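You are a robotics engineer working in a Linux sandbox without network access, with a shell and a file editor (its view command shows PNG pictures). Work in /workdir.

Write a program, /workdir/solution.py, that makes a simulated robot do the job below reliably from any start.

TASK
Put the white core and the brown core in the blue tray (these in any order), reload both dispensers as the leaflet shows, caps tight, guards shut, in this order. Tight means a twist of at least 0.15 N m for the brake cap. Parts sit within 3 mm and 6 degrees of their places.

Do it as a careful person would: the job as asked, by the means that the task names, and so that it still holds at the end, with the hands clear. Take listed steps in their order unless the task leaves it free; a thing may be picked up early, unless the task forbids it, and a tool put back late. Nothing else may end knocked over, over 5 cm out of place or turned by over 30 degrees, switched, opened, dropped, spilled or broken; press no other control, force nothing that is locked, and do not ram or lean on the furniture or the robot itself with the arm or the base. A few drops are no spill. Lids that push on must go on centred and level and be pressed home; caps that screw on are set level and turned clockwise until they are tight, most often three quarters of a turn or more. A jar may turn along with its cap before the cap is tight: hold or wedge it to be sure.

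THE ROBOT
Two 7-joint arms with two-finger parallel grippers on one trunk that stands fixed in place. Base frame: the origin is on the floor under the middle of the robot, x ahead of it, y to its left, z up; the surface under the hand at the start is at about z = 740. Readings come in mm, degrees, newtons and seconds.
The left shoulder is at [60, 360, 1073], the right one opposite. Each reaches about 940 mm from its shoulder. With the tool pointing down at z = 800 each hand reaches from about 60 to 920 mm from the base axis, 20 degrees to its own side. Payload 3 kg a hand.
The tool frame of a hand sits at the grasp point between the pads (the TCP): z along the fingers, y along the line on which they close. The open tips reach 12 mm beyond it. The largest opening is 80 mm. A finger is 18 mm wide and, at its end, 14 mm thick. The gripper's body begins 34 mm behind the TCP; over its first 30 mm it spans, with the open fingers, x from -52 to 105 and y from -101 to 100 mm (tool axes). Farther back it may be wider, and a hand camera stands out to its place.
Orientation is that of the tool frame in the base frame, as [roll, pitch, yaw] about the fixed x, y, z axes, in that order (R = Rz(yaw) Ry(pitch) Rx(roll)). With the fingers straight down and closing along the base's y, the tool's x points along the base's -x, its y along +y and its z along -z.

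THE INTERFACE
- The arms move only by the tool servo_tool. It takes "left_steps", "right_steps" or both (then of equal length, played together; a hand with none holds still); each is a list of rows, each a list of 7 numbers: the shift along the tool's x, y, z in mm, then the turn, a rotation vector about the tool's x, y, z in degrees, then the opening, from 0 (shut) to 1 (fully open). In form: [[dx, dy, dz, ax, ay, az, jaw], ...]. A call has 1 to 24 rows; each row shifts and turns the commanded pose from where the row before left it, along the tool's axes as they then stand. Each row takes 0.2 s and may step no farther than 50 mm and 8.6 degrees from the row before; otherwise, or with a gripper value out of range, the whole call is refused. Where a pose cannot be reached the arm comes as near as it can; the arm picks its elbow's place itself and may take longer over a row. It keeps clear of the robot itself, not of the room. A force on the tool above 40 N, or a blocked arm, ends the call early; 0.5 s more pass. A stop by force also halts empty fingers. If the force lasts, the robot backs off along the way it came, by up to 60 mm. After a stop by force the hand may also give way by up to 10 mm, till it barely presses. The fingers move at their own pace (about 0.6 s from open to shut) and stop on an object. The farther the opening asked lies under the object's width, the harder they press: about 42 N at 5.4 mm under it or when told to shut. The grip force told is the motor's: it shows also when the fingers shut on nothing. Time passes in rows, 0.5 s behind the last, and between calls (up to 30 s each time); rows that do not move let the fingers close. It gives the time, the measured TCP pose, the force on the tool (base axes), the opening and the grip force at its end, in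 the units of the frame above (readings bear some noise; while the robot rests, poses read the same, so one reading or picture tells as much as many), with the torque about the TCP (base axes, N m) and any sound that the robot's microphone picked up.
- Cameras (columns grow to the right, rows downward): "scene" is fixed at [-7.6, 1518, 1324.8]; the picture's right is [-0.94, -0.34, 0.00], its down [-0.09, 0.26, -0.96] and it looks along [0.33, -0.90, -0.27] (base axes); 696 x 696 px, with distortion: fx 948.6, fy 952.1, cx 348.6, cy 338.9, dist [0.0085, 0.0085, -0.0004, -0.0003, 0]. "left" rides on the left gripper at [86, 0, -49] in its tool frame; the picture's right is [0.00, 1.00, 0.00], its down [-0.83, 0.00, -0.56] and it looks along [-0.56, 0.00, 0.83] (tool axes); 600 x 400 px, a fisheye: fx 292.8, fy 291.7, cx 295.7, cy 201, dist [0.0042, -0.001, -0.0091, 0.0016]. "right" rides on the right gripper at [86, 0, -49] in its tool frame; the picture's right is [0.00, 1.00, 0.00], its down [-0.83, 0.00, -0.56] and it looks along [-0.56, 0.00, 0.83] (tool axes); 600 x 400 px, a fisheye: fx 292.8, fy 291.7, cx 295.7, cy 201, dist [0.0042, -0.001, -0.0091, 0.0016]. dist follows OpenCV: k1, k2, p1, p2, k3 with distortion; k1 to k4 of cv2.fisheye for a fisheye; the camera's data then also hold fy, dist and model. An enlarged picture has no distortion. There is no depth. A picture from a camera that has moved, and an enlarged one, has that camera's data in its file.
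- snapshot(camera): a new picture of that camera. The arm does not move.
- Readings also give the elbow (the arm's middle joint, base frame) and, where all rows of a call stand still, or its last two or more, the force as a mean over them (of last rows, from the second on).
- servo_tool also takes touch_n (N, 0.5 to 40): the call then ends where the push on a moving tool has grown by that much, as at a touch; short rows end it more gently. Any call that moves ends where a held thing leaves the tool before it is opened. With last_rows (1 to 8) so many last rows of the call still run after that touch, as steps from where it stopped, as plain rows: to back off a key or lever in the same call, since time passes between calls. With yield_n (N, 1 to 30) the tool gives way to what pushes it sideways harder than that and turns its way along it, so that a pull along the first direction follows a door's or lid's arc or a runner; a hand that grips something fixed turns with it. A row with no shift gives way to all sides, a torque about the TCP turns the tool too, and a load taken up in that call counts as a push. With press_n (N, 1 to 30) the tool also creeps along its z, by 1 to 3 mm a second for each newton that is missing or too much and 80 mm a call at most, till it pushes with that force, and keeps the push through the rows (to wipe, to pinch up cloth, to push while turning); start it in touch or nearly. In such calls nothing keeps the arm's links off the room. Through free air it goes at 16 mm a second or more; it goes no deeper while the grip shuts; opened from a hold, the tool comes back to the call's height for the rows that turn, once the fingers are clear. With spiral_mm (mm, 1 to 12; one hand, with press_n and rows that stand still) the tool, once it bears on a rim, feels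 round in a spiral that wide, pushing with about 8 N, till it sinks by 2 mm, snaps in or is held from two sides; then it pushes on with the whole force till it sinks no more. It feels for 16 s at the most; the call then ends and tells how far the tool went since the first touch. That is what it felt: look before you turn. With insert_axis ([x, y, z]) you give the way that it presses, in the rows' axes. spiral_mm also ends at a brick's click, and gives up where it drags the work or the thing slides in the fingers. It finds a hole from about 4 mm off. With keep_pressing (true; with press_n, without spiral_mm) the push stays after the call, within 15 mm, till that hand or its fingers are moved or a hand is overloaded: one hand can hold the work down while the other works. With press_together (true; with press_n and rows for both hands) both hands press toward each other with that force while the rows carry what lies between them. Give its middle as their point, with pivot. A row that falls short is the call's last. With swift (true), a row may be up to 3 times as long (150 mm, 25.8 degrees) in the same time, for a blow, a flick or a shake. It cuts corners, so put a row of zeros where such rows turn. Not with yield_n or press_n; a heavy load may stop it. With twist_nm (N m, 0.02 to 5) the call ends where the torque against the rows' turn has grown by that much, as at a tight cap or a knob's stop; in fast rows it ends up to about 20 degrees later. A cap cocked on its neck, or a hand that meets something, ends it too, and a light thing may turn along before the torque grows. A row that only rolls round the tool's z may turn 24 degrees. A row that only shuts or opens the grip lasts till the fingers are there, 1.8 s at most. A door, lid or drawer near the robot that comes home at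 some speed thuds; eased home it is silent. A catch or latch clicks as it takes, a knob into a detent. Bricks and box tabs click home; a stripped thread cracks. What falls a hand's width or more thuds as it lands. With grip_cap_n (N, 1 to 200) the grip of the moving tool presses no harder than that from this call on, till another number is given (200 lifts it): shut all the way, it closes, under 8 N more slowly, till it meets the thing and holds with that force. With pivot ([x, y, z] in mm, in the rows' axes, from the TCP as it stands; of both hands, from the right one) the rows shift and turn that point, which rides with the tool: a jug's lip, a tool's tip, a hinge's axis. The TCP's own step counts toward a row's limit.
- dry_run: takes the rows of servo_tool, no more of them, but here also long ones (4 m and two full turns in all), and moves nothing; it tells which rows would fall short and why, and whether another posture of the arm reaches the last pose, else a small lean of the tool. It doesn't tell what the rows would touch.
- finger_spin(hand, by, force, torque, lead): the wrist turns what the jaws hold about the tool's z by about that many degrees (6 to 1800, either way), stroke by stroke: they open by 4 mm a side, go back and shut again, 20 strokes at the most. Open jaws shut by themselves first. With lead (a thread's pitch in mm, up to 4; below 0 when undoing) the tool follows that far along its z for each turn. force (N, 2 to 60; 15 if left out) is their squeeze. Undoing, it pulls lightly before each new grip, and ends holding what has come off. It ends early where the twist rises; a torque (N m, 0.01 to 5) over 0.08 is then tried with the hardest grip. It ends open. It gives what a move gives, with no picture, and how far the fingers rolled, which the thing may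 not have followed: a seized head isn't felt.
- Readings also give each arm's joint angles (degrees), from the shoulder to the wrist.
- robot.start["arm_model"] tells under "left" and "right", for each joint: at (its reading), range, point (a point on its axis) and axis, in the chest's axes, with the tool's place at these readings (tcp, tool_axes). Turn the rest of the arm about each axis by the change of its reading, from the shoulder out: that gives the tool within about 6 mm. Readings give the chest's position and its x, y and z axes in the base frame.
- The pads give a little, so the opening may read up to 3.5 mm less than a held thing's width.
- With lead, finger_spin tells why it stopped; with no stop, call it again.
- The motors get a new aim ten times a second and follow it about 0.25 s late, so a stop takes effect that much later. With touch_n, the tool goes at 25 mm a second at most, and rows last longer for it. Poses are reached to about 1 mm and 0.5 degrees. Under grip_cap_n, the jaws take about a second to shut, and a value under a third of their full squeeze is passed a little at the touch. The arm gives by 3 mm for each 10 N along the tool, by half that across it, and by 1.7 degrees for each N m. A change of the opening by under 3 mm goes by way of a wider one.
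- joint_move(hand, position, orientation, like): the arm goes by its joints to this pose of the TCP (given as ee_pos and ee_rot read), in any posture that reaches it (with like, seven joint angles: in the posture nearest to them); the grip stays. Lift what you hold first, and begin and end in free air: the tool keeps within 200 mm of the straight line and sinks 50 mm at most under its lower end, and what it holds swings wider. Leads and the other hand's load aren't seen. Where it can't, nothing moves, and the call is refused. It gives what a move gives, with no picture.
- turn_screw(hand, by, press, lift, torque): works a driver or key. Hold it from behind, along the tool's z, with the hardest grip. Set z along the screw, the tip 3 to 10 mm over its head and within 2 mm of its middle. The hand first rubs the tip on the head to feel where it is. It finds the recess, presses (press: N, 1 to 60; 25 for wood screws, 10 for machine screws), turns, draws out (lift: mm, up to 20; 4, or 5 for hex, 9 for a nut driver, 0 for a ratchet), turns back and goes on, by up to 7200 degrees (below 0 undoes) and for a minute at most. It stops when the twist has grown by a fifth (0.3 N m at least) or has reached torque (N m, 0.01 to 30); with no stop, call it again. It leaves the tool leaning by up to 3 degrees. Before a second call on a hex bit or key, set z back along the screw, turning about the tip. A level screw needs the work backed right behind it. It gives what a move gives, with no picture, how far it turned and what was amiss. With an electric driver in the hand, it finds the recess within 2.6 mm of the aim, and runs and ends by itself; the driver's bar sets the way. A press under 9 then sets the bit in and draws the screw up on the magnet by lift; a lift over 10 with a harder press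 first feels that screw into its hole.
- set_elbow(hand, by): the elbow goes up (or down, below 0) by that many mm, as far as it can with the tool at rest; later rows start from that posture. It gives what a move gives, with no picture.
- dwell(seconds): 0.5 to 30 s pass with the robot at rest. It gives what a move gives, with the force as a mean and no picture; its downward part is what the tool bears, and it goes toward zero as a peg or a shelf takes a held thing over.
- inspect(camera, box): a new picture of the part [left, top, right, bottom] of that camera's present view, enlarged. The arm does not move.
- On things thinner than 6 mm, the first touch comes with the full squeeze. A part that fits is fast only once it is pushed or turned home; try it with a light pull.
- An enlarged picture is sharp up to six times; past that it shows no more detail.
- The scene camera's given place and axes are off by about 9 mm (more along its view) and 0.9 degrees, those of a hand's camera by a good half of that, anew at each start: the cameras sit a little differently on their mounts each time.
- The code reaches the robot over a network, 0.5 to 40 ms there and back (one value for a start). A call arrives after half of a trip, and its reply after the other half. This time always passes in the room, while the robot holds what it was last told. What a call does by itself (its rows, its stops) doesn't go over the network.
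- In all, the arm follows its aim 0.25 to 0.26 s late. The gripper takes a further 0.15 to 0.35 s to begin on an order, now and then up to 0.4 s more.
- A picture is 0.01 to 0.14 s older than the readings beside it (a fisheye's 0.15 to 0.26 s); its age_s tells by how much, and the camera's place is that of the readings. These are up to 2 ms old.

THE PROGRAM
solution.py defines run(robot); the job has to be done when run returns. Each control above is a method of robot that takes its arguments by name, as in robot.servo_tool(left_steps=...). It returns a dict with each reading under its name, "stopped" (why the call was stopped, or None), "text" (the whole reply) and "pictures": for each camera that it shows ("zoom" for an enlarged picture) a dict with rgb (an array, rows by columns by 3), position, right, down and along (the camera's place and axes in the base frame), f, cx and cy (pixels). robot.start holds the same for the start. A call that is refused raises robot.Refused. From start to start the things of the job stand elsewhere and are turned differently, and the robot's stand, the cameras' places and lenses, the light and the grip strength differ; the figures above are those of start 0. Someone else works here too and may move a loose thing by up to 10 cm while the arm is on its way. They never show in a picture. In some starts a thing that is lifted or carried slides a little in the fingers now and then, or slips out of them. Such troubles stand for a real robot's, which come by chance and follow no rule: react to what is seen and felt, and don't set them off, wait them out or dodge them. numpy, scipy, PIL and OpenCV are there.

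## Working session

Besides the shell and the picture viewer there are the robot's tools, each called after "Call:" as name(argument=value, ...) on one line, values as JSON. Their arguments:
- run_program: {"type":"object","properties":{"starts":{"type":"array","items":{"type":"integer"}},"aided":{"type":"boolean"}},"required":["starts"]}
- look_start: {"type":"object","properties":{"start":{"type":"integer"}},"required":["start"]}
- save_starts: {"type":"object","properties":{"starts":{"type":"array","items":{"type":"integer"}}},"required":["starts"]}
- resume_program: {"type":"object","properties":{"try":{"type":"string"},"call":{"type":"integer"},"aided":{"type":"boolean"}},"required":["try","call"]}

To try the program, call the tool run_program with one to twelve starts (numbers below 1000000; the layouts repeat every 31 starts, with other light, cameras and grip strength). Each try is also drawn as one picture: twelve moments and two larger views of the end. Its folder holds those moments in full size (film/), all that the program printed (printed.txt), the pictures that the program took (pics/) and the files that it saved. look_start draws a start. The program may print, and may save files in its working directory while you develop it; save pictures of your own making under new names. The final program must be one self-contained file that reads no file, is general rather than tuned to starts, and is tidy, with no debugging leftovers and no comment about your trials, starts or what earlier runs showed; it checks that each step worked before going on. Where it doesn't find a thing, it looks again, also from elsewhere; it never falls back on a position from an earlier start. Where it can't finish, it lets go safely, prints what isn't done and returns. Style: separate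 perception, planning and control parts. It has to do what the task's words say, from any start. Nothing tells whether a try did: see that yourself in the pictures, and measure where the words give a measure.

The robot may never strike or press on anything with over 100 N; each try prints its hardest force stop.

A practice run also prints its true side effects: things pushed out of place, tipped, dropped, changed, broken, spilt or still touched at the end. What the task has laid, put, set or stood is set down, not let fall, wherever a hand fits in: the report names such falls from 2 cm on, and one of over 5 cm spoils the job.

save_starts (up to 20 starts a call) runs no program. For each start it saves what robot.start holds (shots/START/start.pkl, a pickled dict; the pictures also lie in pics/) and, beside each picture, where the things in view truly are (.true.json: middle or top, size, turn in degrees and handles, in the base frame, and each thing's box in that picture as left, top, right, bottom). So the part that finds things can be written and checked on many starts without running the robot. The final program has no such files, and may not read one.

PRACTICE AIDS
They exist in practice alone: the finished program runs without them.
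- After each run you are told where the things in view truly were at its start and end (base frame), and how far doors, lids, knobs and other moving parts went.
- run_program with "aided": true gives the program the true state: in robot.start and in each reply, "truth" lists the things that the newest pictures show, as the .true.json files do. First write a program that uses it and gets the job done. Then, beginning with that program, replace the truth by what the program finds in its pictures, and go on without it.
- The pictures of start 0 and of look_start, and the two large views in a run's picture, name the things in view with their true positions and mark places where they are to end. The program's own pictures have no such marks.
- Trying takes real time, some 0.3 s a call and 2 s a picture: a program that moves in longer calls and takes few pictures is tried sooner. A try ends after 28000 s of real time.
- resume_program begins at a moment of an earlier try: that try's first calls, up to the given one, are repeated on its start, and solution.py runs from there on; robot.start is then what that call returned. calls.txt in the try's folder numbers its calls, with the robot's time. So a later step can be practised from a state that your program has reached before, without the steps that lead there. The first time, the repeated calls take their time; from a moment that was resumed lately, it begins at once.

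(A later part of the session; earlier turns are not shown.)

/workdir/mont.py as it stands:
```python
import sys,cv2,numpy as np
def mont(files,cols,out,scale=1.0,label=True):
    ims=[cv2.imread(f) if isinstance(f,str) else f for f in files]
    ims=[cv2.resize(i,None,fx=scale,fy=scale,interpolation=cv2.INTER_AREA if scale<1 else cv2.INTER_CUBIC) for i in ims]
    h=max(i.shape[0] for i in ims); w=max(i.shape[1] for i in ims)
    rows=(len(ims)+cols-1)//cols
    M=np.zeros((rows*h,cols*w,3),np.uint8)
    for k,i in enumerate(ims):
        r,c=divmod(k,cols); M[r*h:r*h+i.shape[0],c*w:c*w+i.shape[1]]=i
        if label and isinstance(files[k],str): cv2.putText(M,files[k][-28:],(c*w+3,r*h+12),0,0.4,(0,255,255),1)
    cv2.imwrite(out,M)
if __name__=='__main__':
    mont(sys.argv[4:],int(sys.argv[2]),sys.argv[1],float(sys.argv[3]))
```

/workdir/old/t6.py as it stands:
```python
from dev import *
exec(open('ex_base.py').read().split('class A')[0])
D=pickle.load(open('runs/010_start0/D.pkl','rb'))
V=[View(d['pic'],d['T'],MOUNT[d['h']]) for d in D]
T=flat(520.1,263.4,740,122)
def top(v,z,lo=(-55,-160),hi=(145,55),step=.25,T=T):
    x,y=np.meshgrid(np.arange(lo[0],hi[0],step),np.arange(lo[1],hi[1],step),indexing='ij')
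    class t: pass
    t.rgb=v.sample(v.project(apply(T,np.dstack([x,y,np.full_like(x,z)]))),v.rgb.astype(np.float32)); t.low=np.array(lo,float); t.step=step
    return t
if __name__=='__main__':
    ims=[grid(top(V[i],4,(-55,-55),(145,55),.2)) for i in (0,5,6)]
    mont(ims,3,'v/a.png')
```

```bash
cd /workdir && cat src/g_plan.py src/h_moves.py
```

```text
# ======================================================================== planning: reach and room

MARGINS = {2: np.inf, 4: 1.0, 7: 0.3, 12: 0.1}  # with what it costs for a point of the hand to come within them
TRAVEL_HEIGHT = 72.0  # over the table: clears every loose thing, wherever it stands


class Reach:
    """Where one arm can put its tool."""

    def __init__(self, shoulder):
        self.shoulder, self.side = shoulder, np.sign(shoulder[1])

    def middle_yaw(self, T):
        """The tool's yaw there with the wrist in the middle of its roll."""
        return bearing(apply(T, (0, 0, -207)) - self.shoulder) - 45 * self.side

    def unwound_yaw(self, T):
        return self.middle_yaw(T) + wrap(tool_yaw(T) - self.middle_yaw(T))

    def spare(self, T):
        """What is left of the arm's stretch (mm) or of the wrist's roll (degrees); below 0 it is out of reach."""
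        to_shoulder = self.shoulder - apply(T, (0, 0, -207))
        sideways = to_shoulder - (to_shoulder @ T[:3, 2]) * T[:3, 2]
        stretch = np.linalg.norm(to_shoulder - 88 * unit(sideways))
        return min(707 - stretch, stretch - 270, 142 - abs(wrap(tool_yaw(T) - self.middle_yaw(T))))

    def line(self, a, b, step, turn):
        """Poses along the straight way from a (left out) to b, turning the way that the wrist allows."""
        yaw_a, yaw_b = self.unwound_yaw(a), self.unwound_yaw(b)
        rest = rot("z", -yaw_a) @ a[:3, :3]
        tip = rotvec(rest.T @ rot("z", -yaw_b) @ b[:3, :3])
        count = np.ceil(max(np.linalg.norm(b[:3, 3] - a[:3, 3]) / step,
                            (abs(yaw_b - yaw_a) + np.linalg.norm(tip)) / turn, 1))
        return [pose(a[:3, 3] + f * (b[:3, 3] - a[:3, 3]),
                     rot("z", yaw_a + f * (yaw_b - yaw_a)) @ rest @ from_rotvec(f * tip))
                for f in np.arange(1, count + 1) / count]


@lru_cache(maxsize=None)
def hand_points(opening):
    """Points on the hand's surface, in the tool frame."""
    points = []
    for i, block in enumerate(hand_boxes(opening)):
        spacing = 4.5 if i < 6 else 9 if i < 10 else 25
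        x, y, z = (np.linspace(a, b, int((b - a) / spacing) + 2) for a, b in block)
        cube = np.stack(np.meshgrid(x, y, z[-5:], indexing="ij"), -1)
        skin = np.ones(cube.shape[:3], bool)
        skin[1:-1, 1:-1, :-1] = False
        points.append(cube[skin])
    return np.vstack(points)


def skin_points(solids):
    """Points along the lower and upper rims of upright solids."""
    return np.vstack([loop(rim, spacing=4.0).points for solid in solids for rim in np.split(solid, 2)])


class Relief:
    """A height map of the table with some solids on it, grown by each of the safety margins."""

    def __init__(self, scene, solids):
        self.scene, self.grid = scene, Grid((150, -750), (1200, 800), 1.0)
        self.ground = np.full(self.grid.shape, scene.table_z, np.float32)
        for slab in scene.fixed([BOARD_SLAB, RACK]):
            self.grid.fill(self.ground, slab, slab[:, 2].max())
        self.tops = np.zeros_like(self.ground)
        fixed = BOARD_STOPS + RACK_PINS + LEAFLET + [box((WALL_X, 900), (-1500, 1500), (0, 2000))]
        for solid in sorted(scene.fixed(fixed) + list(solids), key=lambda s: s[:, 2].max()):
            self.grid.fill(self.tops, solid, solid[:, 2].max())
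        self.maps = {m: cv2.dilate(np.maximum(self.ground, self.tops + m / 2),
                                   cv2.getStructuringElement(cv2.MORPH_ELLIPSE, (2 * m + 1,) * 2)) for m in MARGINS}

    @classmethod
    def around(cls, scene, *left_out):
        """Of everything that stands on the table but these things."""
        return cls(scene, [solid for thing in scene.things if thing.pose is not None and not thing.held
                           and thing not in left_out for solid in thing.solids()])

    def lift_needed(self, points, margin):
        """How far these points must rise to be clear; below 0 they are."""
        local = apply(inv(self.scene.board), points)
        if np.any((local[:, 0] > SILL_X) & (local[:, 2] > SILL_Z)):
            return np.inf
        return float((self.maps[margin][self.grid.cells(points)] - points[:, 2]).max())

    def crowding(self, points):
        """What it costs to have the hand's points here; infinite where they would touch something."""
        cells = self.grid.cells(points)
        near = {m: np.count_nonzero(self.maps[m][cells] > points[:, 2]) for m in MARGINS}
        return sum(MARGINS[m] * np.sqrt(count) for m, count in near.items() if count)


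def safe_height(relief, T, points):
    """The lowest height of the tool at which it, with these points, can pass over this place."""
    points = apply(T, points)
    return T[2, 3] + max(relief.lift_needed(points, max(MARGINS)),
                         relief.scene.table_z + TRAVEL_HEIGHT - points[:, 2].min())


def plan_route(reach, relief, start, goal, points):
    """Corners of a way from start to goal: up, across at a safe height, and down."""
    middle = (start[:3, 3] + goal[:3, 3]) / 2
    ways = [[start, goal]]
    for back in (0, 80, 160):
        via = middle - back * unit([*(middle - reach.shoulder)[:2], 0])
        ways.append([start, pose(via, start[:3, :3]), pose(via, goal[:3, :3]), goal])
    best, least = None, np.inf
    for way in ways:
        samples = [start] + [T for a, b in zip(way, way[1:]) for T in reach.line(a, b, 12, 5)]
        height = max(safe_height(relief, T, points) for T in samples)
        if not np.isfinite(height):
            continue
        short = max(-reach.spare(raised(T, max(0, height - T[2, 3]))) for T in samples)
        cost = 4 * max(height, min(start[2, 3], goal[2, 3])) + 4 * len(samples) + 40 * max(0, short - 8)
        if cost < least:
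            best, least = [raised(T, max(0, height - T[2, 3])) for T in way] + [goal], cost
    if best is None:
        raise Trouble("there is no free way for the arm")
    return best


def viewpoint(point, distance, yaw, lean):
    """The tool pose whose camera sees a point from this distance, clear of the fingers."""
    R = pointing_down(yaw, lean)
    return pose(point - distance * R @ rot("y", -20) @ UP - R @ CAMERA_MOUNT[:3, 3], R)


def plan_look(reach, relief, point, distance, yaw, lean, hand):
    """A pose for a picture of a point, as near to the wished yaw and lean as reach and room allow."""
    for turn, other in sorted(product(range(-180, 180, 15), range(-35, 25, 5)),
                              key=lambda c: abs(c[0]) / 4 + abs(c[1] - lean)):
        T = viewpoint(point, distance, yaw + turn, other)
        if reach.spare(T) > 0 and safe_height(relief, T, hand) <= T[2, 3]:
            return T
    return None


# Camera spots (x, y, yaw, lean) in the board's frame that cover the table, and others for a second look.
OVERVIEWS = ({"left": ((-170, 200, 0, 20), (-170, 440, 0, 20), (10, 450, 0, 5)),
              "right": ((-170, -130, 0, 20), (-170, -360, 0, 20), (10, -330, 0, 5))},
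             {"left": ((-40, 130, -90, 0), (-200, 260, -90, 0), (-130, 520, -90, 10), (90, 500, -45, 0)),
              "right": ((-40, -50, 90, 0), (-200, -170, 90, 0), (-130, -420, 90, 10), (90, -400, 45, 0))})


# ======================================================================== planning: grips, places, pushes

LEANS = (0, 10, -10, 20, -20, 30, -30, 40)


class Grip:
    """How a kind of part is pinched: where in its frame, with what opening, and how wide it is there."""

    def __init__(self, point, opening, width):
        self.point, self.opening, self.width = np.array(point, float), opening, width


GRIPS = {"core": Grip((0, 40.2, 28), 16, 4.7), "roll": Grip((0, 49, 28), 34, 22), "roller": Grip((0, 0, 29), 27, 16),
         "cap": Grip((0, 0, 16.5), 40, 29.5), "dispenser": Grip((0, 0, 40), 24, 13.5)}


def tip_depth(lean):
    """How far under the TCP the fingertips reach."""
    return TIP * np.cos(np.radians(lean)) + 9 * abs(np.sin(np.radians(lean)))


def holds(thing):
    """The ways to hold an upright thing, as (cost, tool pose in its frame)."""
    point = GRIPS[thing.kind].point
    for yaw, lean in product((0,) if thing.kind in ("roller", "cap") else (180, 0), LEANS):
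        cost = (lean / 12) ** 2
        if thing.kind == "dispenser":
            # The camera has the best view from over the nose, but must not dip onto it.
            cost += 12 if yaw == 0 else np.inf if lean < -10 else 0
        yield cost, pose(point + UP * (tip_depth(lean) - TIP), pointing_down(yaw, lean))


def cheapest(options):
    """The (cost, ...) tuple with the least cost."""
    return min(options, key=lambda option: option[0], default=(np.inf, None))


def pose_cost(reach, relief, T, opening):
    spare = reach.spare(T)
    if spare < 0:
        return np.inf
    return relief.crowding(apply(T, hand_points(opening))) + (max(0.0, 40 - spare) / 20) ** 2


def best_tool_pose(reach, relief, thing, places, hold):
    """The best (cost, tool pose) for a thing that is held in this way at one of these places."""
    turns = [flat(0, 0, 0, yaw) @ hold for yaw in (range(0, 360, 10) if thing.round else (0,))]
    return cheapest((pose_cost(reach, relief, place @ turn, GRIPS[thing.kind].opening), place @ turn)
                    for place in places for turn in turns)


def plan_pick(reaches, relief, thing, places):
    """(cost, arm's reach, tool pose) to take an upright thing so that the same grip sets it in one of the places."""
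    best = (np.inf, None, None)
    for (cost, hold), reach in product(sorted(holds(thing), key=lambda h: h[0]), reaches):
        if cost < best[0]:
            taking, T = best_tool_pose(reach, relief, thing, [thing.pose], hold)
            if cost + taking < best[0]:
                best = cheapest([best, (cost + taking + best_tool_pose(reach, relief, thing, places, hold)[0], reach, T)])
    return best


def plan_pick_lying(reaches, relief, roller):
    """(cost, arm's reach, tool pose) to take a lying roller by one end, with the other end left free."""
    options = []
    for reach, sign, offset, extra in product(reaches, (1, -1), (13, 10, 7, 4, 0), (0, 10, -10, 20)):
        free_end = sign * roller.pose[:3, 2]
        lean = angle_between(free_end, UP) - 90 + extra
        R = pointing_down(bearing(free_end), lean)
        T = pose(roller.middle() - offset * free_end - 3 * R[:, 2], R)
        opening = GRIPS["roller"].opening
        tips = apply(T, hand_points(opening))
        rise = max(0.0, relief.lift_needed(tips, min(MARGINS)) + 1.2)
        if rise < 6:
            cost = pose_cost(reach, relief, raised(T, rise), opening)
            options.append((cost + (13 - offset) + abs(extra) / 2 + rise, reach, raised(T, rise)))
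    return cheapest(options + [(np.inf, None, None)])


def plan_handover(scene, giver, roller_in_hand):
    """Tool poses of the hand that shows a roller's free end and of the hand that takes it there, end on."""
    show = pose((min(500.0, scene.board[0, 3] - 60), 0, scene.table_z + 130), pointing_down(-90 * giver.side, -45))
    roller = show @ roller_in_hand
    free_end = roller[:3, 2] * np.sign(roller[:3, 2] @ -show[:3, 0])
    R = pointing_down(90 * giver.side, -45)
    centre = apply(roller, UP * ROLLER_HEIGHT / 2)
    past_pads = max(24 - (centre - show[:3, 3]) @ free_end, GRIPS["roller"].point[2] - ROLLER_HEIGHT / 2)
    return show, pose(centre + past_pads * free_end, turn_between(R[:, 2], -free_end) @ R)


class Goal:
    """Where a thing is to go: its seats in the frame of a base thing (or of the robot, with no base).

    entry is the height over the seat at which it first meets something, play how far off it may sit.
    """

    def __init__(self, name, base, seats, entry, play, snug=False):
        self.name, self.base, self.seats, self.entry, self.play, self.snug = name, base, seats, entry, play, snug

    def places(self, scene, thing):
        """The seats that no other such thing has taken."""
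        places = [seat if self.base is None else self.base.pose @ seat for seat in self.seats]
        taken = [t.pose[:3, 3] for t in scene.others(thing) if t.kind == thing.kind and t.done]
        return [T for T in places if all(gap_xy(T[:3, 3], p) > thing.radius for p in taken)]

    def met(self, scene, thing):
        return any(gap_xy(T[:3, 3], thing.pose[:3, 3]) <= self.play and abs(T[2, 3] - thing.pose[2, 3]) < 4
                   and tilt_of(thing.pose) < 5 and (thing.round or abs(wrap(yaw_of(T) - yaw_of(thing.pose))) < 3)
                   for T in self.places(scene, thing))


def nearest_seat(thing, T, places):
    """The place next to a thing at pose T; a round thing is only set upright and not turned."""
    place = min(places, key=lambda p: gap_xy(p[:3, 3], T[:3, 3]))
    return pose(place[:3, 3], turn_between(T[:3, 2], place[:3, 2]) @ T[:3, :3]) if thing.round else place


def plan_twist(reaches, relief, cap):
    """(cost, arm's reach, tool pose) to turn a cap from straight above, with the wrist in the middle of its roll."""
    knob = pose(apply(cap.pose, GRIPS["cap"].point), pointing_down(0))
    poses = [(reach, pose(knob[:3, 3], pointing_down(reach.middle_yaw(knob)))) for reach in reaches]
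    return cheapest((pose_cost(reach, relief, T, GRIPS["cap"].opening), reach, T) for reach, T in poses)


def nest_solids(scene, colour):
    """What a dispenser covers in its nest, however far its guard swings open."""
    guards = [apply(guard_frame(angle), solid) for angle in range(40, 96, 5) for solid in GUARD]
    return [apply(scene.nest(colour), solid) for solid in SOLIDS["dispenser"] + guards]


def in_nest(scene, dispenser):
    """Loose things that stand where a dispenser is to go, or too near it."""
    rim = skin_points(nest_solids(scene, dispenser.colour))[:, :2]
    return [t for t in scene.others(dispenser) if t.round and not t.done
            and np.linalg.norm(rim - t.middle()[:2], axis=1).min() < t.radius + 10]


def free_places(scene, relief, reaches, thing, near, keep_free=(), count=5):
    """Level places with room for a thing; first those that both arms reach, near a given point."""
    taken = (relief.tops > 0) | (cv2.morphologyEx(relief.ground, cv2.MORPH_GRADIENT, np.ones((3, 3))) > 0)
    table = np.zeros(relief.grid.shape, np.uint8)
    relief.grid.fill(table, apply(scene.board, TABLE_TOP), 1)
    for solid in [*keep_free, apply(scene.board, RACK)]:
        relief.grid.fill(table, solid, 0)
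    room = cv2.distanceTransform(table * ~taken, cv2.DIST_L2, 5)
    options = []
    for row, column in np.argwhere(room[::8, ::8] > thing.radius) * 8:
        foot = relief.grid.place(row, column, float(relief.ground[row, column]))
        place = pose(foot - thing.middle(np.eye(4)) * [1, 1, 0])
        stretch = max(gap_xy(foot, reach.shoulder) for reach in reaches)
        options.append((max(stretch, 760) + 0.1 * gap_xy(foot, near) - 2 * min(room[row, column] - thing.radius, 25),
                        place))
    places = []
    for _, place in sorted(options, key=lambda option: option[0]):
        if len(places) < count and all(gap_xy(place[:3, 3], p[:3, 3]) > 25 for p in places):
            places.append(place)
    return places


def guard_stroke(dispenser, R, along, angles):
    """Tool poses with axes R at which the shut fingertips just touch a guard's outer face, `along` from its hinge."""
    stroke = []
    for angle in angles:
        guard = dispenser.pose @ guard_frame(angle)
        hand = hand_points(0.0) @ R.T @ guard[:3, :3]
        z = GUARD_TOP - 13.5 - hand[:, 2].min()
        tips = hand[hand[:, 2] + z < GUARD_TOP + 1]
        face = np.interp(along - tips[:, 1], -GUARD_FACE[:, 1], GUARD_FACE[:, 0])
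        stroke.append(pose(apply(guard, ((face - tips[:, 0]).max(), -along, z)), R))
    return stroke


def plan_guard_push(reaches, scene, dispenser):
    """(cost, arm's reach, tool axes, distance from the hinge) for a push that shuts a guard."""
    others = [solid for t in scene.others(dispenser) for solid in t.solids()]
    relief = Relief(scene, others + [apply(dispenser.pose, solid) for solid in SOLIDS["dispenser"]])
    angles = np.linspace(dispenser.guard + 15, 15, 5)
    options = []
    for yaw, lean, along in product(range(0, 360, 15), (0, 10, -10, 20, -20, 28, 35), (60, 80, 100)):
        R = pointing_down(yaw, lean)
        stroke = guard_stroke(dispenser, R, along, angles)
        options += [(max(pose_cost(reach, relief, T, 0.0) for T in stroke) + (lean / 12) ** 2 + abs(along - 70) / 20,
                     reach, R, along) for reach in reaches]
    return cheapest(options)
```

```bash
cd /workdir && cat src/i_control.py src/j_work.py
```

```text
# ======================================================================== control

ROWS_PER_CALL = 24
ROW_TURN = 8.3


class Rig:
    """The robot with its latest readings."""

    def __init__(self, robot):
        self.robot, self.reading = robot, robot.start
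        self.arms = (Arm(self, "left"), Arm(self, "right"))

    def other(self, arm):
        return self.arms[1 - self.arms.index(arm)]

    def arm_of(self, reach):
        return next(arm for arm in self.arms if arm.reach is reach)

    def call(self, control, **arguments):
        """Use one of the robot's controls; returns why it stopped early, if it did."""
        try:
            self.reading = getattr(self.robot, control)(**arguments)
        except self.robot.Refused as refusal:
            raise Trouble(f"the robot refused ({refusal})") from None
        stopped = self.reading["stopped"]
        if stopped and "left the tool" in stopped:
            raise Dropped("it slipped out of the fingers")
        return stopped


class Arm:
    """One arm with its gripper and camera, and the thing that it holds."""

    def __init__(self, rig, side):
        self.rig, self.side, self.mount = rig, side, CAMERA_MOUNT
        start = rig.reading
        chest = pose(start["chest position"], np.array(start["chest axes"]).T)
        self.reach = Reach(apply(chest, start["arm_model"][side]["point"][0]))
        self.opening = FULL_OPENING
        self.load = self.in_hand = None

    def read(self, name):
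        return np.asarray(self.rig.reading[f"{self.side}_{name}"], float)

    @property
    def pose(self):
        return pose(self.read("ee_pos"), rot("xyz", self.read("ee_rot")))

    @property
    def width(self):
        return float(self.read("width"))

    def row(self, shift=(0, 0, 0), turn=(0, 0, 0)):
        return [float(v) for v in (*shift, *turn, self.opening / FULL_OPENING)]

    def rows(self, corners, step, rests=True):
        """Rows from where the tool is through these poses."""
        rows, here = [], self.pose
        for corner in corners:
            if rows and np.allclose(corner, here, atol=0.01):
                continue
            for T in self.reach.line(here, corner, step, ROW_TURN):
                change, here = inv(here) @ T, T
                rows.append(self.row(change[:3, 3], rotvec(change[:3, :3])))
            rows += [self.row()] * rests
        return rows

    def play(self, rows, **options):
        """True if a touch that was asked for ended these rows."""
        for first in range(0, len(rows), ROWS_PER_CALL):
            stopped = self.rig.call("servo_tool", **{f"{self.side}_steps": rows[first:first + ROWS_PER_CALL]}, **options)
            if stopped and not options:
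                raise Trouble(f"the {self.side} arm was stopped ({stopped})")
            if stopped:
                return True
        return False

    def move(self, *corners, step=45.0):
        """Through free air."""
        for _ in range(3):
            self.play(self.rows(corners, step))
            corners = corners[-1:]
            if np.linalg.norm(self.pose[:3, 3] - corners[0][:3, 3]) < 6:
                return
        raise Trouble(f"the {self.side} arm fell short")

    def settle(self, T, within=0.4):
        """Come exactly over a place."""
        for _ in range(5):
            self.move(T, step=10.0)
            if gap_xy(self.pose[:3, 3], T[:3, 3]) < within:
                return

    def feel(self, *corners, force=4.0, rests=True):
        """Slowly, up to a touch; True if there was one."""
        return self.play(self.rows(corners, 5.0, rests), touch_n=force)

    def feel_round(self):
        """Press down and search in a spiral for the way in."""
        down = [float(v) for v in -UP @ self.pose[:3, :3]]
        self.play([self.row()] * 5, press_n=9.0, spiral_mm=4.0, insert_axis=down)

    def fingers(self, opening):
        self.opening = opening
        self.play([self.row()] * 2)

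    def spin(self, degrees, torque, pitch):
        """Screw on what stands between the fingers; True once it resists with this torque."""
        stopped = self.rig.call("finger_spin", hand=self.side, by=degrees, force=20.0, torque=torque, lead=pitch)
        self.opening = min(self.width, FULL_OPENING)
        return "torque asked for" in (stopped or "")

    def snapshot(self):
        picture = self.rig.robot.snapshot(camera=self.side)["pictures"][self.side]
        if self.load is not None:
            self.load.pose = self.pose @ self.in_hand
        return View(picture, self.pose, self.mount, self.width)

    def points(self):
        """Points on the hand and its load, in the tool frame."""
        if self.load is None:
            return hand_points(5 * round(max(self.opening, self.width) / 5))
        return np.vstack([hand_points(5 * round(self.width / 5)), skin_points(self.load.solids(self.in_hand))])

    def take(self, thing, planned):
        """Shut the fingers on a thing, for which this tool pose was planned."""
        self.fingers(0.0)
        if abs(self.width - GRIPS[thing.kind].width) > 3.5:
            self.fingers(GRIPS[thing.kind].opening)
            raise Trouble("the fingers did not shut on it")
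        self.load, self.in_hand = thing, inv(self.pose) @ thing.pose
        self.in_hand[1] = (inv(planned) @ thing.pose)[1]  # the pads draw it to their middle
        self.in_hand[:3, :3] = Rotation.from_matrix(self.in_hand[:3, :3]).as_matrix()
        thing.held, thing.base, thing.done = True, None, False

    def release(self):
        thing, self.load = self.load, None
        thing.held, thing.pose = False, self.pose @ self.in_hand
        thing.last_seen = thing.middle()
        self.fingers(GRIPS[thing.kind].opening)


# ======================================================================== skills

ROUNDS = 8  # of picking and placing, for one thing
CAP_TORQUE, CAP_PITCH = 0.3, 1.0
GUARD_PUSHED, GUARD_SHUT = 4.0, 10.0


class Worker:
    """Looks, picks, places, screws and pushes with the rig, and keeps the scene up to date."""

    def __init__(self, rig):
        self.rig, self.scene = rig, None
        self.reaches = [arm.reach for arm in rig.arms]

    # ---- getting about

    def go(self, arm, T):
        arm.move(*plan_route(arm.reach, Relief.around(self.scene), arm.pose, T, arm.points()))

    def park(self, arm):
        aside = pose((380, 480 * arm.reach.side, self.scene.table_z + 290), pointing_down(0))
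        if np.linalg.norm(arm.pose[:3, 3] - aside[:3, 3]) > 20:
            self.go(arm, aside)

    def travel(self, arm, T):
        self.park(self.rig.other(arm))
        self.go(arm, T)

    def hover(self, arm, T):
        """Go to a safe height straight over a tool pose."""
        height = safe_height(Relief.around(self.scene), T, arm.points())
        self.travel(arm, raised(T, max(height - T[2, 3], 30)))

    # ---- looking

    def look(self, arm, point, distance, yaw, lean=10):
        """A list with a view of this point, or an empty one if the arm cannot get one."""
        T = plan_look(arm.reach, Relief.around(self.scene), point, distance, yaw, lean, arm.points())
        if T is None:
            return []
        self.travel(arm, T)
        return [arm.snapshot()]

    def overview(self, arm, spots):
        """Views from high over the arm's side of the table; spots are (x, y, yaw, lean) in the board's frame."""
        views = []
        for x, y, yaw, lean in spots:
            R = pointing_down(yaw, lean)
            T = pose(apply(self.scene.board, (x, y, 320)) - R @ CAMERA_MOUNT[:3, 3], R)
            if arm.reach.spare(T) > 0:
                self.travel(arm, T)
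                views.append(arm.snapshot())
        return views

    def get_bearings(self):
        """Find the board, fit the cameras' mounts on it, and find the loose things."""
        for x, y in ((520, 190), (620, 170), (420, 260)):
            first = []
            for arm in self.rig.arms:
                arm.move(pose((x, y * arm.reach.side, TABLE_Z + 280), pointing_down(0)))
                first.append([arm.snapshot()])
            board = find_board(sum(first, []))
            if board is not None:
                break
        else:
            raise Trouble("the board with the nests is not to be seen")
        self.scene, wide = Scene(board), []
        for arm, views in zip(self.rig.arms, first):
            side = arm.reach.side
            for yaw, lean in ((-80, 0), (-165, -5), (-45, -20), (0, 20), (60, -5)):
                views += self.look(arm, apply(board, (30, 95 + 25 * side, 0)), 270, yaw * side, lean)
            wide.append(self.overview(arm, OVERVIEWS[0][arm.side]))
        fit, mounts = calibrate(first, board)
        if fit.share < ENOUGH:
            raise Trouble("the cameras do not agree on the board")
        self.scene.board = fit.pose
        for arm, mount, views in zip(self.rig.arms, mounts, wide):
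            arm.mount = mount
            for view in views:
                view.pose = view.tool @ mount
        update_scene(self.scene, sum(first + wide, []), self.scene.things)

    def nearer_arm(self, point):
        holding = [arm for arm in self.rig.arms if arm.load is not None]
        return min(holding or self.rig.arms, key=lambda arm: gap_xy(arm.reach.shoulder, point))

    def search(self, thing):
        """Find a thing that is not known: about where it was last, then all over the table."""
        if thing.pose is None and thing.last_seen is not None:
            point = np.array([*thing.last_seen[:2], self.scene.table_z + 20])
            arm = self.nearer_arm(point)
            if arm.load is None:
                arm.opening = FULL_OPENING
            middle = arm.reach.middle_yaw(pose(point, pointing_down(0)))
            views = sum((self.look(arm, point, 290, middle + turn) for turn in (-100, 0, 100)), [])
            if views:
                update_scene(self.scene, views, [thing])
        for spots in OVERVIEWS:
            if thing.pose is None:
                update_scene(self.scene, sum((self.overview(a, spots[a.side]) for a in self.rig.arms), []), [thing])
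        if thing.pose is None:
            raise Lost(f"{thing} is nowhere to be seen")

    def check(self, arm, thing):
        """Look at a thing that has just been handled, and at what carries it."""
        point = thing.middle() if thing.base is None else (thing.middle() + thing.base.middle()) / 2
        views = self.look(arm, point, 210, tool_yaw(arm.pose)) or [arm.snapshot()]
        update_scene(self.scene, views, [thing], settling=True)
        return views

    # ---- picking

    def reach_for(self, arm, thing, T):
        """Bring the open fingers round a thing, after a last look from above; returns the corrected tool pose."""
        hold, before = inv(thing.pose) @ T, {t: t.middle() for t in self.scene.things if t.pose is not None}
        arm.opening = GRIPS[thing.kind].opening
        self.hover(arm, T)
        update_scene(self.scene, [arm.snapshot()], [thing])
        if thing.pose is None or any(gap_xy(t.middle(), was) > 8 for t, was in before.items()):
            raise Trouble("things are not as they were")
        T = thing.pose @ hold
        arm.settle(raised(T, arm.pose[2, 3] - T[2, 3]), within=1.0)
        if arm.feel(T) and arm.pose[2, 3] > T[2, 3] + 3:
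            raise Trouble("the fingers met something on the way down")
        return T

    def pick(self, arm, thing, T):
        arm.take(thing, self.reach_for(arm, thing, T))
        arm.move(raised(arm.pose, 45), step=9.0)

    def pick_upright(self, thing, goal):
        """Take a thing with a grip that gets it to its goal, or else to a place from which another grip can."""
        relief = Relief.around(self.scene, thing)
        cost, reach, T = plan_pick(self.reaches, relief, thing, goal.places(self.scene, thing))
        if not np.isfinite(cost):
            cost, reach, T = plan_pick(self.reaches, relief, thing, self.waiting_place(thing, relief).seats)
        if not np.isfinite(cost):
            raise Trouble("no hand can get at it")
        self.pick(self.rig.arm_of(reach), thing, T)
        return self.rig.arm_of(reach)

    def pick_lying(self, roller):
        """Take a lying roller with one hand and pass it, end on, to the other."""
        cost, reach, T = plan_pick_lying(self.reaches, Relief.around(self.scene, roller), roller)
        if not np.isfinite(cost):
            raise Trouble("no hand can get at it")
        giver = self.rig.arm_of(reach)
        taker = self.rig.other(giver)
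        self.pick(giver, roller, T)
        show, take = plan_handover(self.scene, reach, giver.in_hand)
        self.travel(giver, show)
        giver.settle(show, within=1.0)
        taker.opening = GRIPS["roller"].opening + 6
        self.go(taker, take @ pose((0, 0, -110)))
        taker.move(take @ pose((0, 0, -35)), step=20.0)
        try:
            if taker.feel(take) and np.linalg.norm(taker.pose[:3, 3] - take[:3, 3]) > 4:
                raise Trouble("the hands did not meet")
            roller.pose = giver.pose @ giver.in_hand
            if roller.pose[:3, 2] @ take[:3, 2] > 0:
                roller.pose = roller.pose @ END_OVER_END
            taker.take(roller, take)
        except Trouble:
            taker.move(take @ pose((0, 0, -110)), step=20.0)
            raise
        giver.release()
        roller.held = True
        giver.move(giver.pose @ pose((0, 0, -90)), step=15.0)
        return taker

    # ---- placing

    def waiting_place(self, thing, relief, keep_free=()):
        places = free_places(self.scene, relief, self.reaches, thing, thing.last_seen, keep_free)
        return Goal("a free place", None, places, 0.0, 10.0)

    def measure_load(self, arm, goal):
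        """See how the thing sits in the fingers, and whether its goal is still there."""
        view = arm.snapshot()
        fit = fit_in_hand(self.scene, arm.load, view)
        if fit.share > ENOUGH:
            arm.load.pose, arm.in_hand = fit.pose, inv(view.tool) @ fit.pose
        update_scene(self.scene, [view], [self.scene.tray] if goal.base is self.scene.tray else [])
        if goal.base is not None:
            self.search(goal.base)

    def set_down(self, arm, goal):
        """Seat the arm's load at a goal and let go; False if the arm cannot get it there."""
        thing = arm.load
        for _ in range(4):
            relief = Relief.around(self.scene)
            cost, T = best_tool_pose(arm.reach, relief, thing, goal.places(self.scene, thing), inv(arm.in_hand))
            if not np.isfinite(cost):
                return False
            self.hover(arm, T)
            if arm.feel(raised(T, goal.entry + 10)):
                arm.move(raised(arm.pose, 15), step=10.0)
            self.measure_load(arm, goal)
            seat = nearest_seat(thing, arm.pose @ arm.in_hand, goal.places(self.scene, thing))
            aim = seat @ inv(arm.in_hand)
            if gap_xy(aim[:3, 3], arm.pose[:3, 3]) < 15 and self.lower(arm, aim, goal):
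                arm.release()
                thing.pose, thing.base = seat, goal.base
                arm.move(raised(arm.pose, 40), step=10.0)
                self.check(arm, thing)
                return True
        raise Trouble(f"it does not go into {goal.name}")

    def lower(self, arm, aim, goal):
        """Lower the load until it is borne; True if that is as deep as its seat."""
        def short():
            return arm.pose[2, 3] - aim[2, 3]

        arm.settle(raised(aim, goal.entry + 5))
        arm.feel(raised(aim, -5))
        if 2.5 < short() < goal.entry - 6:
            arm.feel(raised(arm.pose, -short() - 5), force=7.0)
        if 2.5 < short() < goal.entry + 4 and goal.snug:
            arm.feel_round()
        return short() <= 2.5

    def let_go(self, thing, dropped):
        """After trouble: set down what is still held, and look for the thing anew."""
        for arm in self.rig.arms:
            if arm.load is None:
                continue
            try:
                if not dropped and not self.set_down(arm, self.waiting_place(thing, Relief.around(self.scene))):
                    raise Trouble("there is no free place")
            except Trouble as trouble:
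                if not isinstance(trouble, Dropped):
                    self.lower_blindly(arm)
            if arm.load is not None:
                arm.release()
        thing.pose = None

    def lower_blindly(self, arm):
        try:
            arm.feel(raised(arm.pose, self.scene.table_z - arm.pose[2, 3]))
        except Dropped:
            pass

    def bring(self, thing, goal):
        """Get a thing to its goal, by way of other places if need be, and see that it is there."""
        for _ in range(ROUNDS):
            for needed in filter(None, (goal.base, thing)):
                self.search(needed)
            if goal.met(self.scene, thing):
                return
            try:
                arm = self.pick_lying(thing) if tilt_of(thing.pose) > LYING else self.pick_upright(thing, goal)
                if not self.set_down(arm, goal):
                    if not self.set_down(arm, self.waiting_place(thing, Relief.around(self.scene))):
                        raise Trouble("there is no place for it")
            except Trouble as trouble:
                print(f"{thing}: {trouble}; trying again")
                self.let_go(thing, isinstance(trouble, Dropped))
        raise Trouble(f"{thing} did not get into {goal.name}")

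    def put(self, thing, goal):
        self.bring(thing, goal)
        thing.done = True

    def clear_nests(self):
        """Stand aside whatever is in the dispensers' way."""
        waiting = [d for d in self.scene.dispensers if not d.done]
        keep_free = [solid for d in waiting for solid in nest_solids(self.scene, d.colour)]
        for dispenser in waiting:
            for thing in in_nest(self.scene, dispenser):
                self.bring(thing, self.waiting_place(thing, Relief.around(self.scene, thing), keep_free))

    # ---- caps and guards

    def tighten(self, cap):
        for _ in range(3):
            try:
                self.search(cap)
                cost, reach, T = plan_twist(self.reaches, Relief.around(self.scene, cap), cap)
                if not np.isfinite(cost):
                    raise Lost("no hand can turn it")
                arm = self.rig.arm_of(reach)
                self.reach_for(arm, cap, T)
                tight = any(arm.spin(1080.0, CAP_TORQUE, CAP_PITCH) for _ in range(4))
                arm.move(raised(arm.pose, 40), step=10.0)
                if tight:
                    return
            except Trouble as trouble:
                print(f"{cap}: {trouble}; trying again")
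        raise Trouble(f"{cap} does not get tight")

    def shut_guard(self, dispenser):
        arm = self.nearer_arm(dispenser.middle())
        for _ in range(4):
            point = apply(dispenser.pose, (65, -55, 30))
            angle = guard_angle(dispenser, self.look(arm, point, 250, tool_yaw(arm.pose)) or [arm.snapshot()])
            if angle is not None:
                dispenser.guard = angle
                if angle <= GUARD_SHUT:
                    return
            cost, reach, R, along = plan_guard_push(self.reaches, self.scene, dispenser)
            if not np.isfinite(cost):
                break
            arm = self.rig.arm_of(reach)
            angles = [*np.arange(dispenser.guard + 15, 26, -3.0), *np.arange(25, GUARD_PUSHED - 0.1, -1.0)]
            stroke = guard_stroke(dispenser, R, along, angles)
            arm.opening = 0.0
            self.hover(arm, stroke[0])
            if not arm.feel(stroke[0]):
                arm.feel(*stroke[1:], force=6.0, rests=False)
                arm.move(*guard_stroke(dispenser, R, along + 3, [GUARD_PUSHED + 10]), step=5.0)
        raise Trouble(f"the guard of {dispenser} does not shut")


# ======================================================================== the job

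ROLL_FOR = {"teal": "red", "orange": "yellow"}


def job_steps(worker):
    """The leaflet's steps in their order, as (what is to be done, how)."""
    scene = worker.scene
    in_tray = Goal("the tray", scene.tray, [flat(x, 0, TRAY_FLOOR) for x in (-48, 48)], TRAY_HEIGHT - TRAY_FLOOR, 12)

    def nest(dispenser):
        worker.clear_nests()
        worker.put(dispenser, Goal("its nest", None, [scene.nest(dispenser.colour)], 9, 3, snug=True))

    def mount(choice, dispenser, name, seat, top):
        free = [thing for thing in choice if not thing.done]
        thing = min(free, key=lambda t: np.inf if t.pose is None else gap_xy(t.middle(), dispenser.middle()))
        worker.put(thing, Goal(name, dispenser, [flat(*seat)], top - seat[2], 3, snug=True))

    def tighten(dispenser):
        worker.tighten(next(cap for cap in scene.caps if cap.base is dispenser))

    steps = [(f"{core} into the tray", partial(worker.put, core, in_tray)) for core in scene.cores]
    steps += [(f"{d} into its nest", partial(nest, d)) for d in scene.dispensers]
    steps += [(f"a roller onto {d}", partial(mount, scene.rollers, d, "its place on the pin", (*PIN, SEAT_Z), PIN_TOP))
              for d in scene.dispensers]
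    for d in scene.dispensers:
        roll = next(roll for roll in scene.rolls if roll.colour == ROLL_FOR[d.colour])
        steps.append((f"{roll} onto {d}", partial(mount, [roll], d, "its place on the hub", (0, 0, SEAT_Z), HUB_TOP)))
    for d in scene.dispensers:
        steps.append((f"a cap onto {d}", partial(mount, scene.caps, d, "its place on the stud", (0, 0, CAP_SEAT), STUD_TOP)))
        steps.append((f"the cap of {d} tight", partial(tighten, d)))
    return steps + [(f"the guard of {d} shut", partial(worker.shut_guard, d)) for d in scene.dispensers]


def run(robot):
    worker = Worker(Rig(robot))
    steps = [("the whole job", None)]
    try:
        worker.get_bearings()
        steps = job_steps(worker)
        while steps:
            steps[0][1]()
            print("Done:", steps.pop(0)[0])
    except Trouble as trouble:
        print(f"Stopped: {trouble}. Not done:", "; ".join(what for what, _ in steps))
    if worker.scene is not None:
        for arm in worker.rig.arms:
            worker.park(arm)
```

```bash
cd /workdir && cat dev.py sim.py t11.py t6.py; ls runs | tail -30; ls cache shots | head -80
```

```text
import glob,pickle,json,sys
for f in sorted(glob.glob('/workdir/src/*.py')): exec(compile(open(f).read(),f,'exec'))
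np.set_printoptions(precision=2,suppress=True,linewidth=200)
from mont import mont
def save(name,rgb): cv2.imwrite('/workdir/v/'+name,np.clip(rgb,0,255).astype(np.uint8)[...,::-1])
def bgr(rgb): return np.ascontiguousarray(np.clip(rgb,0,255).astype(np.uint8)[...,::-1])
def loadpic(path):
    d=json.load(open(path.replace('.png','.json'))); d['rgb']=cv2.imread(path)[...,::-1].copy(); return d
def grid(t,every=10,T=None):
    im=bgr(t.rgb); lo=t.low
    for k in (0,1):
        a=np.ceil(lo[k]/every)*every
        while (a-lo[k])/t.step<im.shape[k]:
            i=int(round((a-lo[k])/t.step))
            if k==0: im[i,::4]=255; cv2.putText(im,str(int(a)),(0,i),0,0.35,(0,255,255),1)
            else: im[::4,i]=255; cv2.putText(im,str(int(a)),(i,10),0,0.35,(0,255,255),1)
            a+=every
    return im
def draw(view,model,T,scale=1,reach=4):
    im=cv2.resize(bgr(view.rgb),None,fx=scale,fy=scale,interpolation=cv2.INTER_CUBIC)
    for e in model(T,view):
        if not len(e.points): continue
        px=view.project(apply(T,e.points)); ok=view.shows(apply(T,e.points))
        for u in px[ok]: cv2.circle(im,tuple(int(v) for v in np.round(((u+.5)*scale-.5)*8)),5,(255,0,255),-1,cv2.LINE_AA,3)
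    return im
def freefit(views,modelf,x0,slack,place,camera=None,reaches=(14,10,6,4,3,3)):
    """fit including shape parameters: modelf(x,T,view,ref) -> edges; re-evaluated with frozen topology by finite differences"""
    x=np.array(x0,float); slack=np.array(slack,float)
    for reach in reaches:
        M=[]
        for v in views:
            if camera: v.pose=camera(x,v)
            T=place(x,v)
            for verts_f,kind,cue in modelf(v):
                V=verts_f(x)
                if kind=='hull':
                    idx=cv2.convexHull(v.project(apply(T,V)).astype(np.float32),clockwise=True,returnPoints=False)[:,0]; closed=True
                else: idx=np.arange(len(V)); closed=kind=='loop'
                I,J,F=[],[],[]
                for a,b in zip(idx if closed else idx[:-1],np.roll(idx,-1)):
                    L=np.linalg.norm(V[b]-V[a]); n=max(1,int(L/2))
                    for f in (np.linspace(.7,L-.7,n)/L if n>1 else [.5]): I.append(a);J.append(b);F.append(f)
                I,J,F=np.array(I),np.array(J),np.array(F)[:,None]
                P=V[I]*(1-F)+V[J]*F
                p,u,n,_=find_edges(v,T,Edges(P,P+.2*unit(V[J]-V[I]),cue),reach)
                if not len(p): continue
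                k=np.argmin(np.linalg.norm(p[:,None]-P[None],axis=-1),1)
                M.append((v,verts_f,I[k],J[k],F[k],u,n))
        def res(y):
            out=[];cache={};cc={}
            for v,vf,I,J,F,u,n in M:
                if vf not in cache: cache[vf]=vf(y)
                if id(v) not in cc: cc[id(v)]=(place(y,v),camera(y,v) if camera else None)
                V=cache[vf]; T,c=cc[id(v)]
                out.append(((v.project(apply(T,V[I]*(1-F)+V[J]*F),c)-u)*n).sum(1))
            return np.concatenate(out)
        x=least_squares(lambda y:np.r_[res(y),(y-x0)/slack],x,loss='cauchy',f_scale=max(.6,reach/5),x_scale=slack,max_nfev=40).x
        r=res(x); print(reach,len(r),np.median(np.abs(r)),(np.abs(r)<1.3).mean())
    if camera:
        for v in views: v.pose=camera(x,v)
    return x

def given(p): return pose(p['position'],np.array([p['right'],p['down'],p['along']]).T)
def load(n):
    d=pickle.load(open(f'/workdir/cache/{n}.pkl','rb'))
    views=[View(x['pic'],x['T'],d['mount'][x['h']],x['w']) for x in d['D']]
    return Scene(d['board']),views,d['truth']
ALL=sorted(int(f.split('/')[-1][:-4]) for f in glob.glob('/workdir/cache/*.pkl'))
def true_poses(truth,table=740.0):
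    """name -> list of poses in my frames"""
    out={}; by={}
    for t in truth: by.setdefault(t['name'],[]).append(t)
    for c,core in (('orange','white'),('teal','brown')):
        if c+' hand dispenser' in by and core+' core' in by:
            d=by[c+' hand dispenser'][0]; k=by[core+' core'][0]
            out[c+' dispenser']=[flat(*k['centre'][:2],d['foot_top_z'][0],d['yaw']+90)]
        if core+' core' in by: k=by[core+' core'][0]; out[core+' core']=[flat(*k['centre'][:2],k['foot_top_z'][0])]
    for c in('red','yellow'): out[c+' roll']=[flat(*k['centre'][:2],k['foot_top_z'][0]) for k in by.get(c+' refill roll',[])]
    out['grey cap']=[flat(*k['centre'][:2],k['foot_top_z'][0]) for k in by.get('brake cap',[])]
    out['blue tray']=[flat(*k['top'][:2],740,k['yaw']) for k in by.get('scrap tray',[])]
    out['black roller']=[pose(np.array(k['centre'])-UP*18) for k in by.get('pressure roller',[])]
    return out
def crop(view,model,T,p,rad,size=400,reach=3):
    u=view.project(p); h=rad/view.pixel_size(p); k=size/(2*h)
    M=np.array([[k,0,size/2-k*u[0]],[0,k,size/2-k*u[1]]])
    im=cv2.warpAffine(bgr(view.rgb),M,(size,size),flags=cv2.INTER_CUBIC)
    for e in model(T,view):
        if not len(e.points): continue
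        P=apply(T,e.points)
        for q in view.project(P)[view.shows(P)]: cv2.circle(im,tuple(int(v) for v in np.round((M@[*q,1])*8)),7,(255,0,255),-1,cv2.LINE_AA,3)
        for q in find_edges(view,T,e,reach)[1]: cv2.circle(im,tuple(int(v) for v in np.round((M@[*q,1])*8)),5,(0,255,255),-1,cv2.LINE_AA,3)
    return im
def model_of(sc,th,T): return uncovered(partial(part_edges,th),sc.covers(th,T))
"""offline planning check on the true layouts: things are teleported"""
from dev import *
from t11 import truth_scene
import time,os
def board_of(n,st):
    f=f'cache/board{n}.npy'
    if not os.path.exists(f):
        vs=[View(st['pictures'][h],pose(st[h+'_ee_pos'],rot('xyz',st[h+'_ee_rot'])),CAMERA_MOUNT,80) for h in('left','right')]
        np.save(f,find_board(vs))
    b=np.load(f); return flat(43+50*round((b[0,3]-43)/50),15+50*round((b[1,3]-15)/50),752.2)
class R:
    class Refused(Exception): pass
class Dry(Worker):
    log=[]
    def say(s,*a): s.log.append(' '.join(str(x) for x in a))
    def search(s,t): assert t.pose is not None
    def pick(s,arm,th,T):
        arm.load=th; arm.in_hand=inv(T)@th.pose; th.held=True
        c=pose_cost(arm.reach,Relief.around(s.scene),T,GRIPS[th.kind].opening)
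        s.say(f'[{arm.side[0].upper()} {th.colour[0]}{th.kind[:3]} l{tilt_of(T@pose(R=rot("x",180))):.0f} c{c:.0f}')
    def pick_lying(s,th):
        cost,reach,T=plan_pick_lying(s.reaches,Relief.around(s.scene,th),th); assert np.isfinite(cost),'lying'
        g=s.rig.arm_of(reach); s.pick(g,th,T); s.say(f'lying {cost:.0f}',g.in_hand@[0,0,18,1]); t=s.rig.other(g)
        show,take=plan_handover(s.scene,reach,g.in_hand); assert reach.spare(show)>0 and t.reach.spare(take)>0
        P=show@g.in_hand
        if P[:3,2]@take[:3,2]>0: P=P@END_OVER_END
        g.load=None; t.load=th; t.in_hand=inv(take)@P; s.say(t.in_hand[:3,3]); return t
    def set_down(s,arm,goal):
        th=arm.load
        cost,T=best_tool_pose(arm.reach,Relief.around(s.scene),th,goal.places(s.scene,th),inv(arm.in_hand))
        if not np.isfinite(cost): return False
        th.held=False; th.pose=T@arm.in_hand; th.base=goal.base; arm.load=None; th.last_seen=th.middle()
        s.say(f'{"" if goal.name!="a free place" else "via "+str(apply(inv(s.scene.board),th.pose[:3,3]).round()[:2].astype(int))} c{cost:.0f}]'); return True
    def let_go(s,*a): raise Lost('x')
    def tighten(s,cap):
        cost,reach,T=plan_twist(s.reaches,Relief.around(s.scene,cap),cap); s.say(f'tw{reach.side:+.0f} {cost:.0f} sp{reach.spare(T):.0f}')
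    def shut_guard(s,d):
        cost,reach,R_,along=plan_guard_push(s.reaches,s.scene,d); s.say(f'g{reach.side:+.0f} c{cost:.0f} a{along} l{tilt_of(pose(R=R_@rot("x",180))):.0f}'); d.guard=4
for n in [int(a) for a in sys.argv[1:]]:
    t0=time.time(); st,tr=truth_scene(n); P=true_poses(tr); R.start=st; w=Dry(Rig(R)); w.log=[]; sc=w.scene=Scene(board_of(n,st)); used={}
    for th in sc.things:
        k=f'{th.colour} {th.kind}'; sc.move(th,P[k][used.get(k,0)]); used[k]=used.get(k,0)+1
    for th,t in zip(sc.rollers,[t for t in tr if t['name']=='pressure roller']):
        if t['tilt']>5: sc.move(th,pose(t['centre'],rot('z',t['yaw']+90)@rot('y',t['tilt']))@pose((0,0,-18)))
    try:
        for what,do in job_steps(w): do()
    except Trouble as e: w.say('FAIL',what,e)
    print(n,sc.board[:2,3],' '.join(w.log).replace('  ',' '),round(time.time()-t0),flush=True)
from dev import *
import time
def truth_scene(n):
    """scene from the truth of a saved start"""
    st=pickle.load(open(f'shots/{n}/start.pkl','rb'))
    tr={}
    for f in glob.glob(f'shots/{n}/pics/*.true.json'):
        j=json.load(open(f)); j=j if isinstance(j,list) else j.get('things',j)
        for t in j:
            c=t.get('centre',t.get('top')); tr[(t['name'],round(c[0]),round(c[1]))]=t
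    return st,list(tr.values())
if __name__=='__main__':
    for n in range(31):
        st,tr=truth_scene(n); P=true_poses(tr)
        print(n,{k:len(v) for k,v in P.items() if len(v)!=(2 if k[0:2] in('gr','bl') and k!='blue tray' else 1)},len(P),[(t['centre'],t['yaw'],t['tilt']) for t in tr if t['name']=='pressure roller' and t['tilt']>5],[t['centre'] for t in tr if t['name']=='leaflet'])
from dev import *
import time
for n in [int(a) for a in sys.argv[1:]] or ALL:
    sc,views,truth=load(n); P=true_poses(truth); t0=time.time(); out=[]
    update_scene(sc,views,sc.things); t1=time.time()
    update_scene(sc,views,sc.things)
    for th in sc.things:
        if th.pose is None: out.append('NONE'); continue
        f=fit_resting(sc,th,best_views(views,th,th.pose),th.pose)
        L=P[f'{th.colour} {th.kind}']
        e=min(gap_xy(th.middle(),th.middle(T)) for T in L) if L else -1
        out.append(f'{th.colour[0]}{th.kind[:2]} {f.share:.2f} {e:.1f}'+(f' t{tilt_of(th.pose):.0f}' if tilt_of(th.pose)>.1 else '')+(f' g{th.guard:.0f}' if th.guard else '')+('!!' if e>2 else ''))
    print(n,'|'.join(out),round(t1-t0),round(time.time()-t1),flush=True)
010_start0
011_start0
012_start0
013_start0
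014_start0
015_start0
016_start0
017_start0
018_start0
019_start0
020_start0
021_start0
022_start1
022_start2
023_start10
023_start21
023_start30
023_start4
024_start0
024_start1
024_start11
024_start12
024_start13
024_start2
024_start3
024_start5
024_start6
024_start7
024_start8
024_start9
cache:
0.pkl
1.pkl
10.pkl
11.pkl
12.pkl
13.pkl
2.pkl
21.pkl
3.pkl
30.pkl
4.pkl
5.pkl
6.pkl
7.pkl
8.pkl
9.pkl
board0.npy
board21.npy
board3.npy
board30.npy

shots:
0
1
10
11
12
13
14
15
16
17
18
19
2
20
21
22
23
24
25
26
27
28
29
3
30
31
32
33
34
35
36
37
38
39
4
5
6
7
8
9
```

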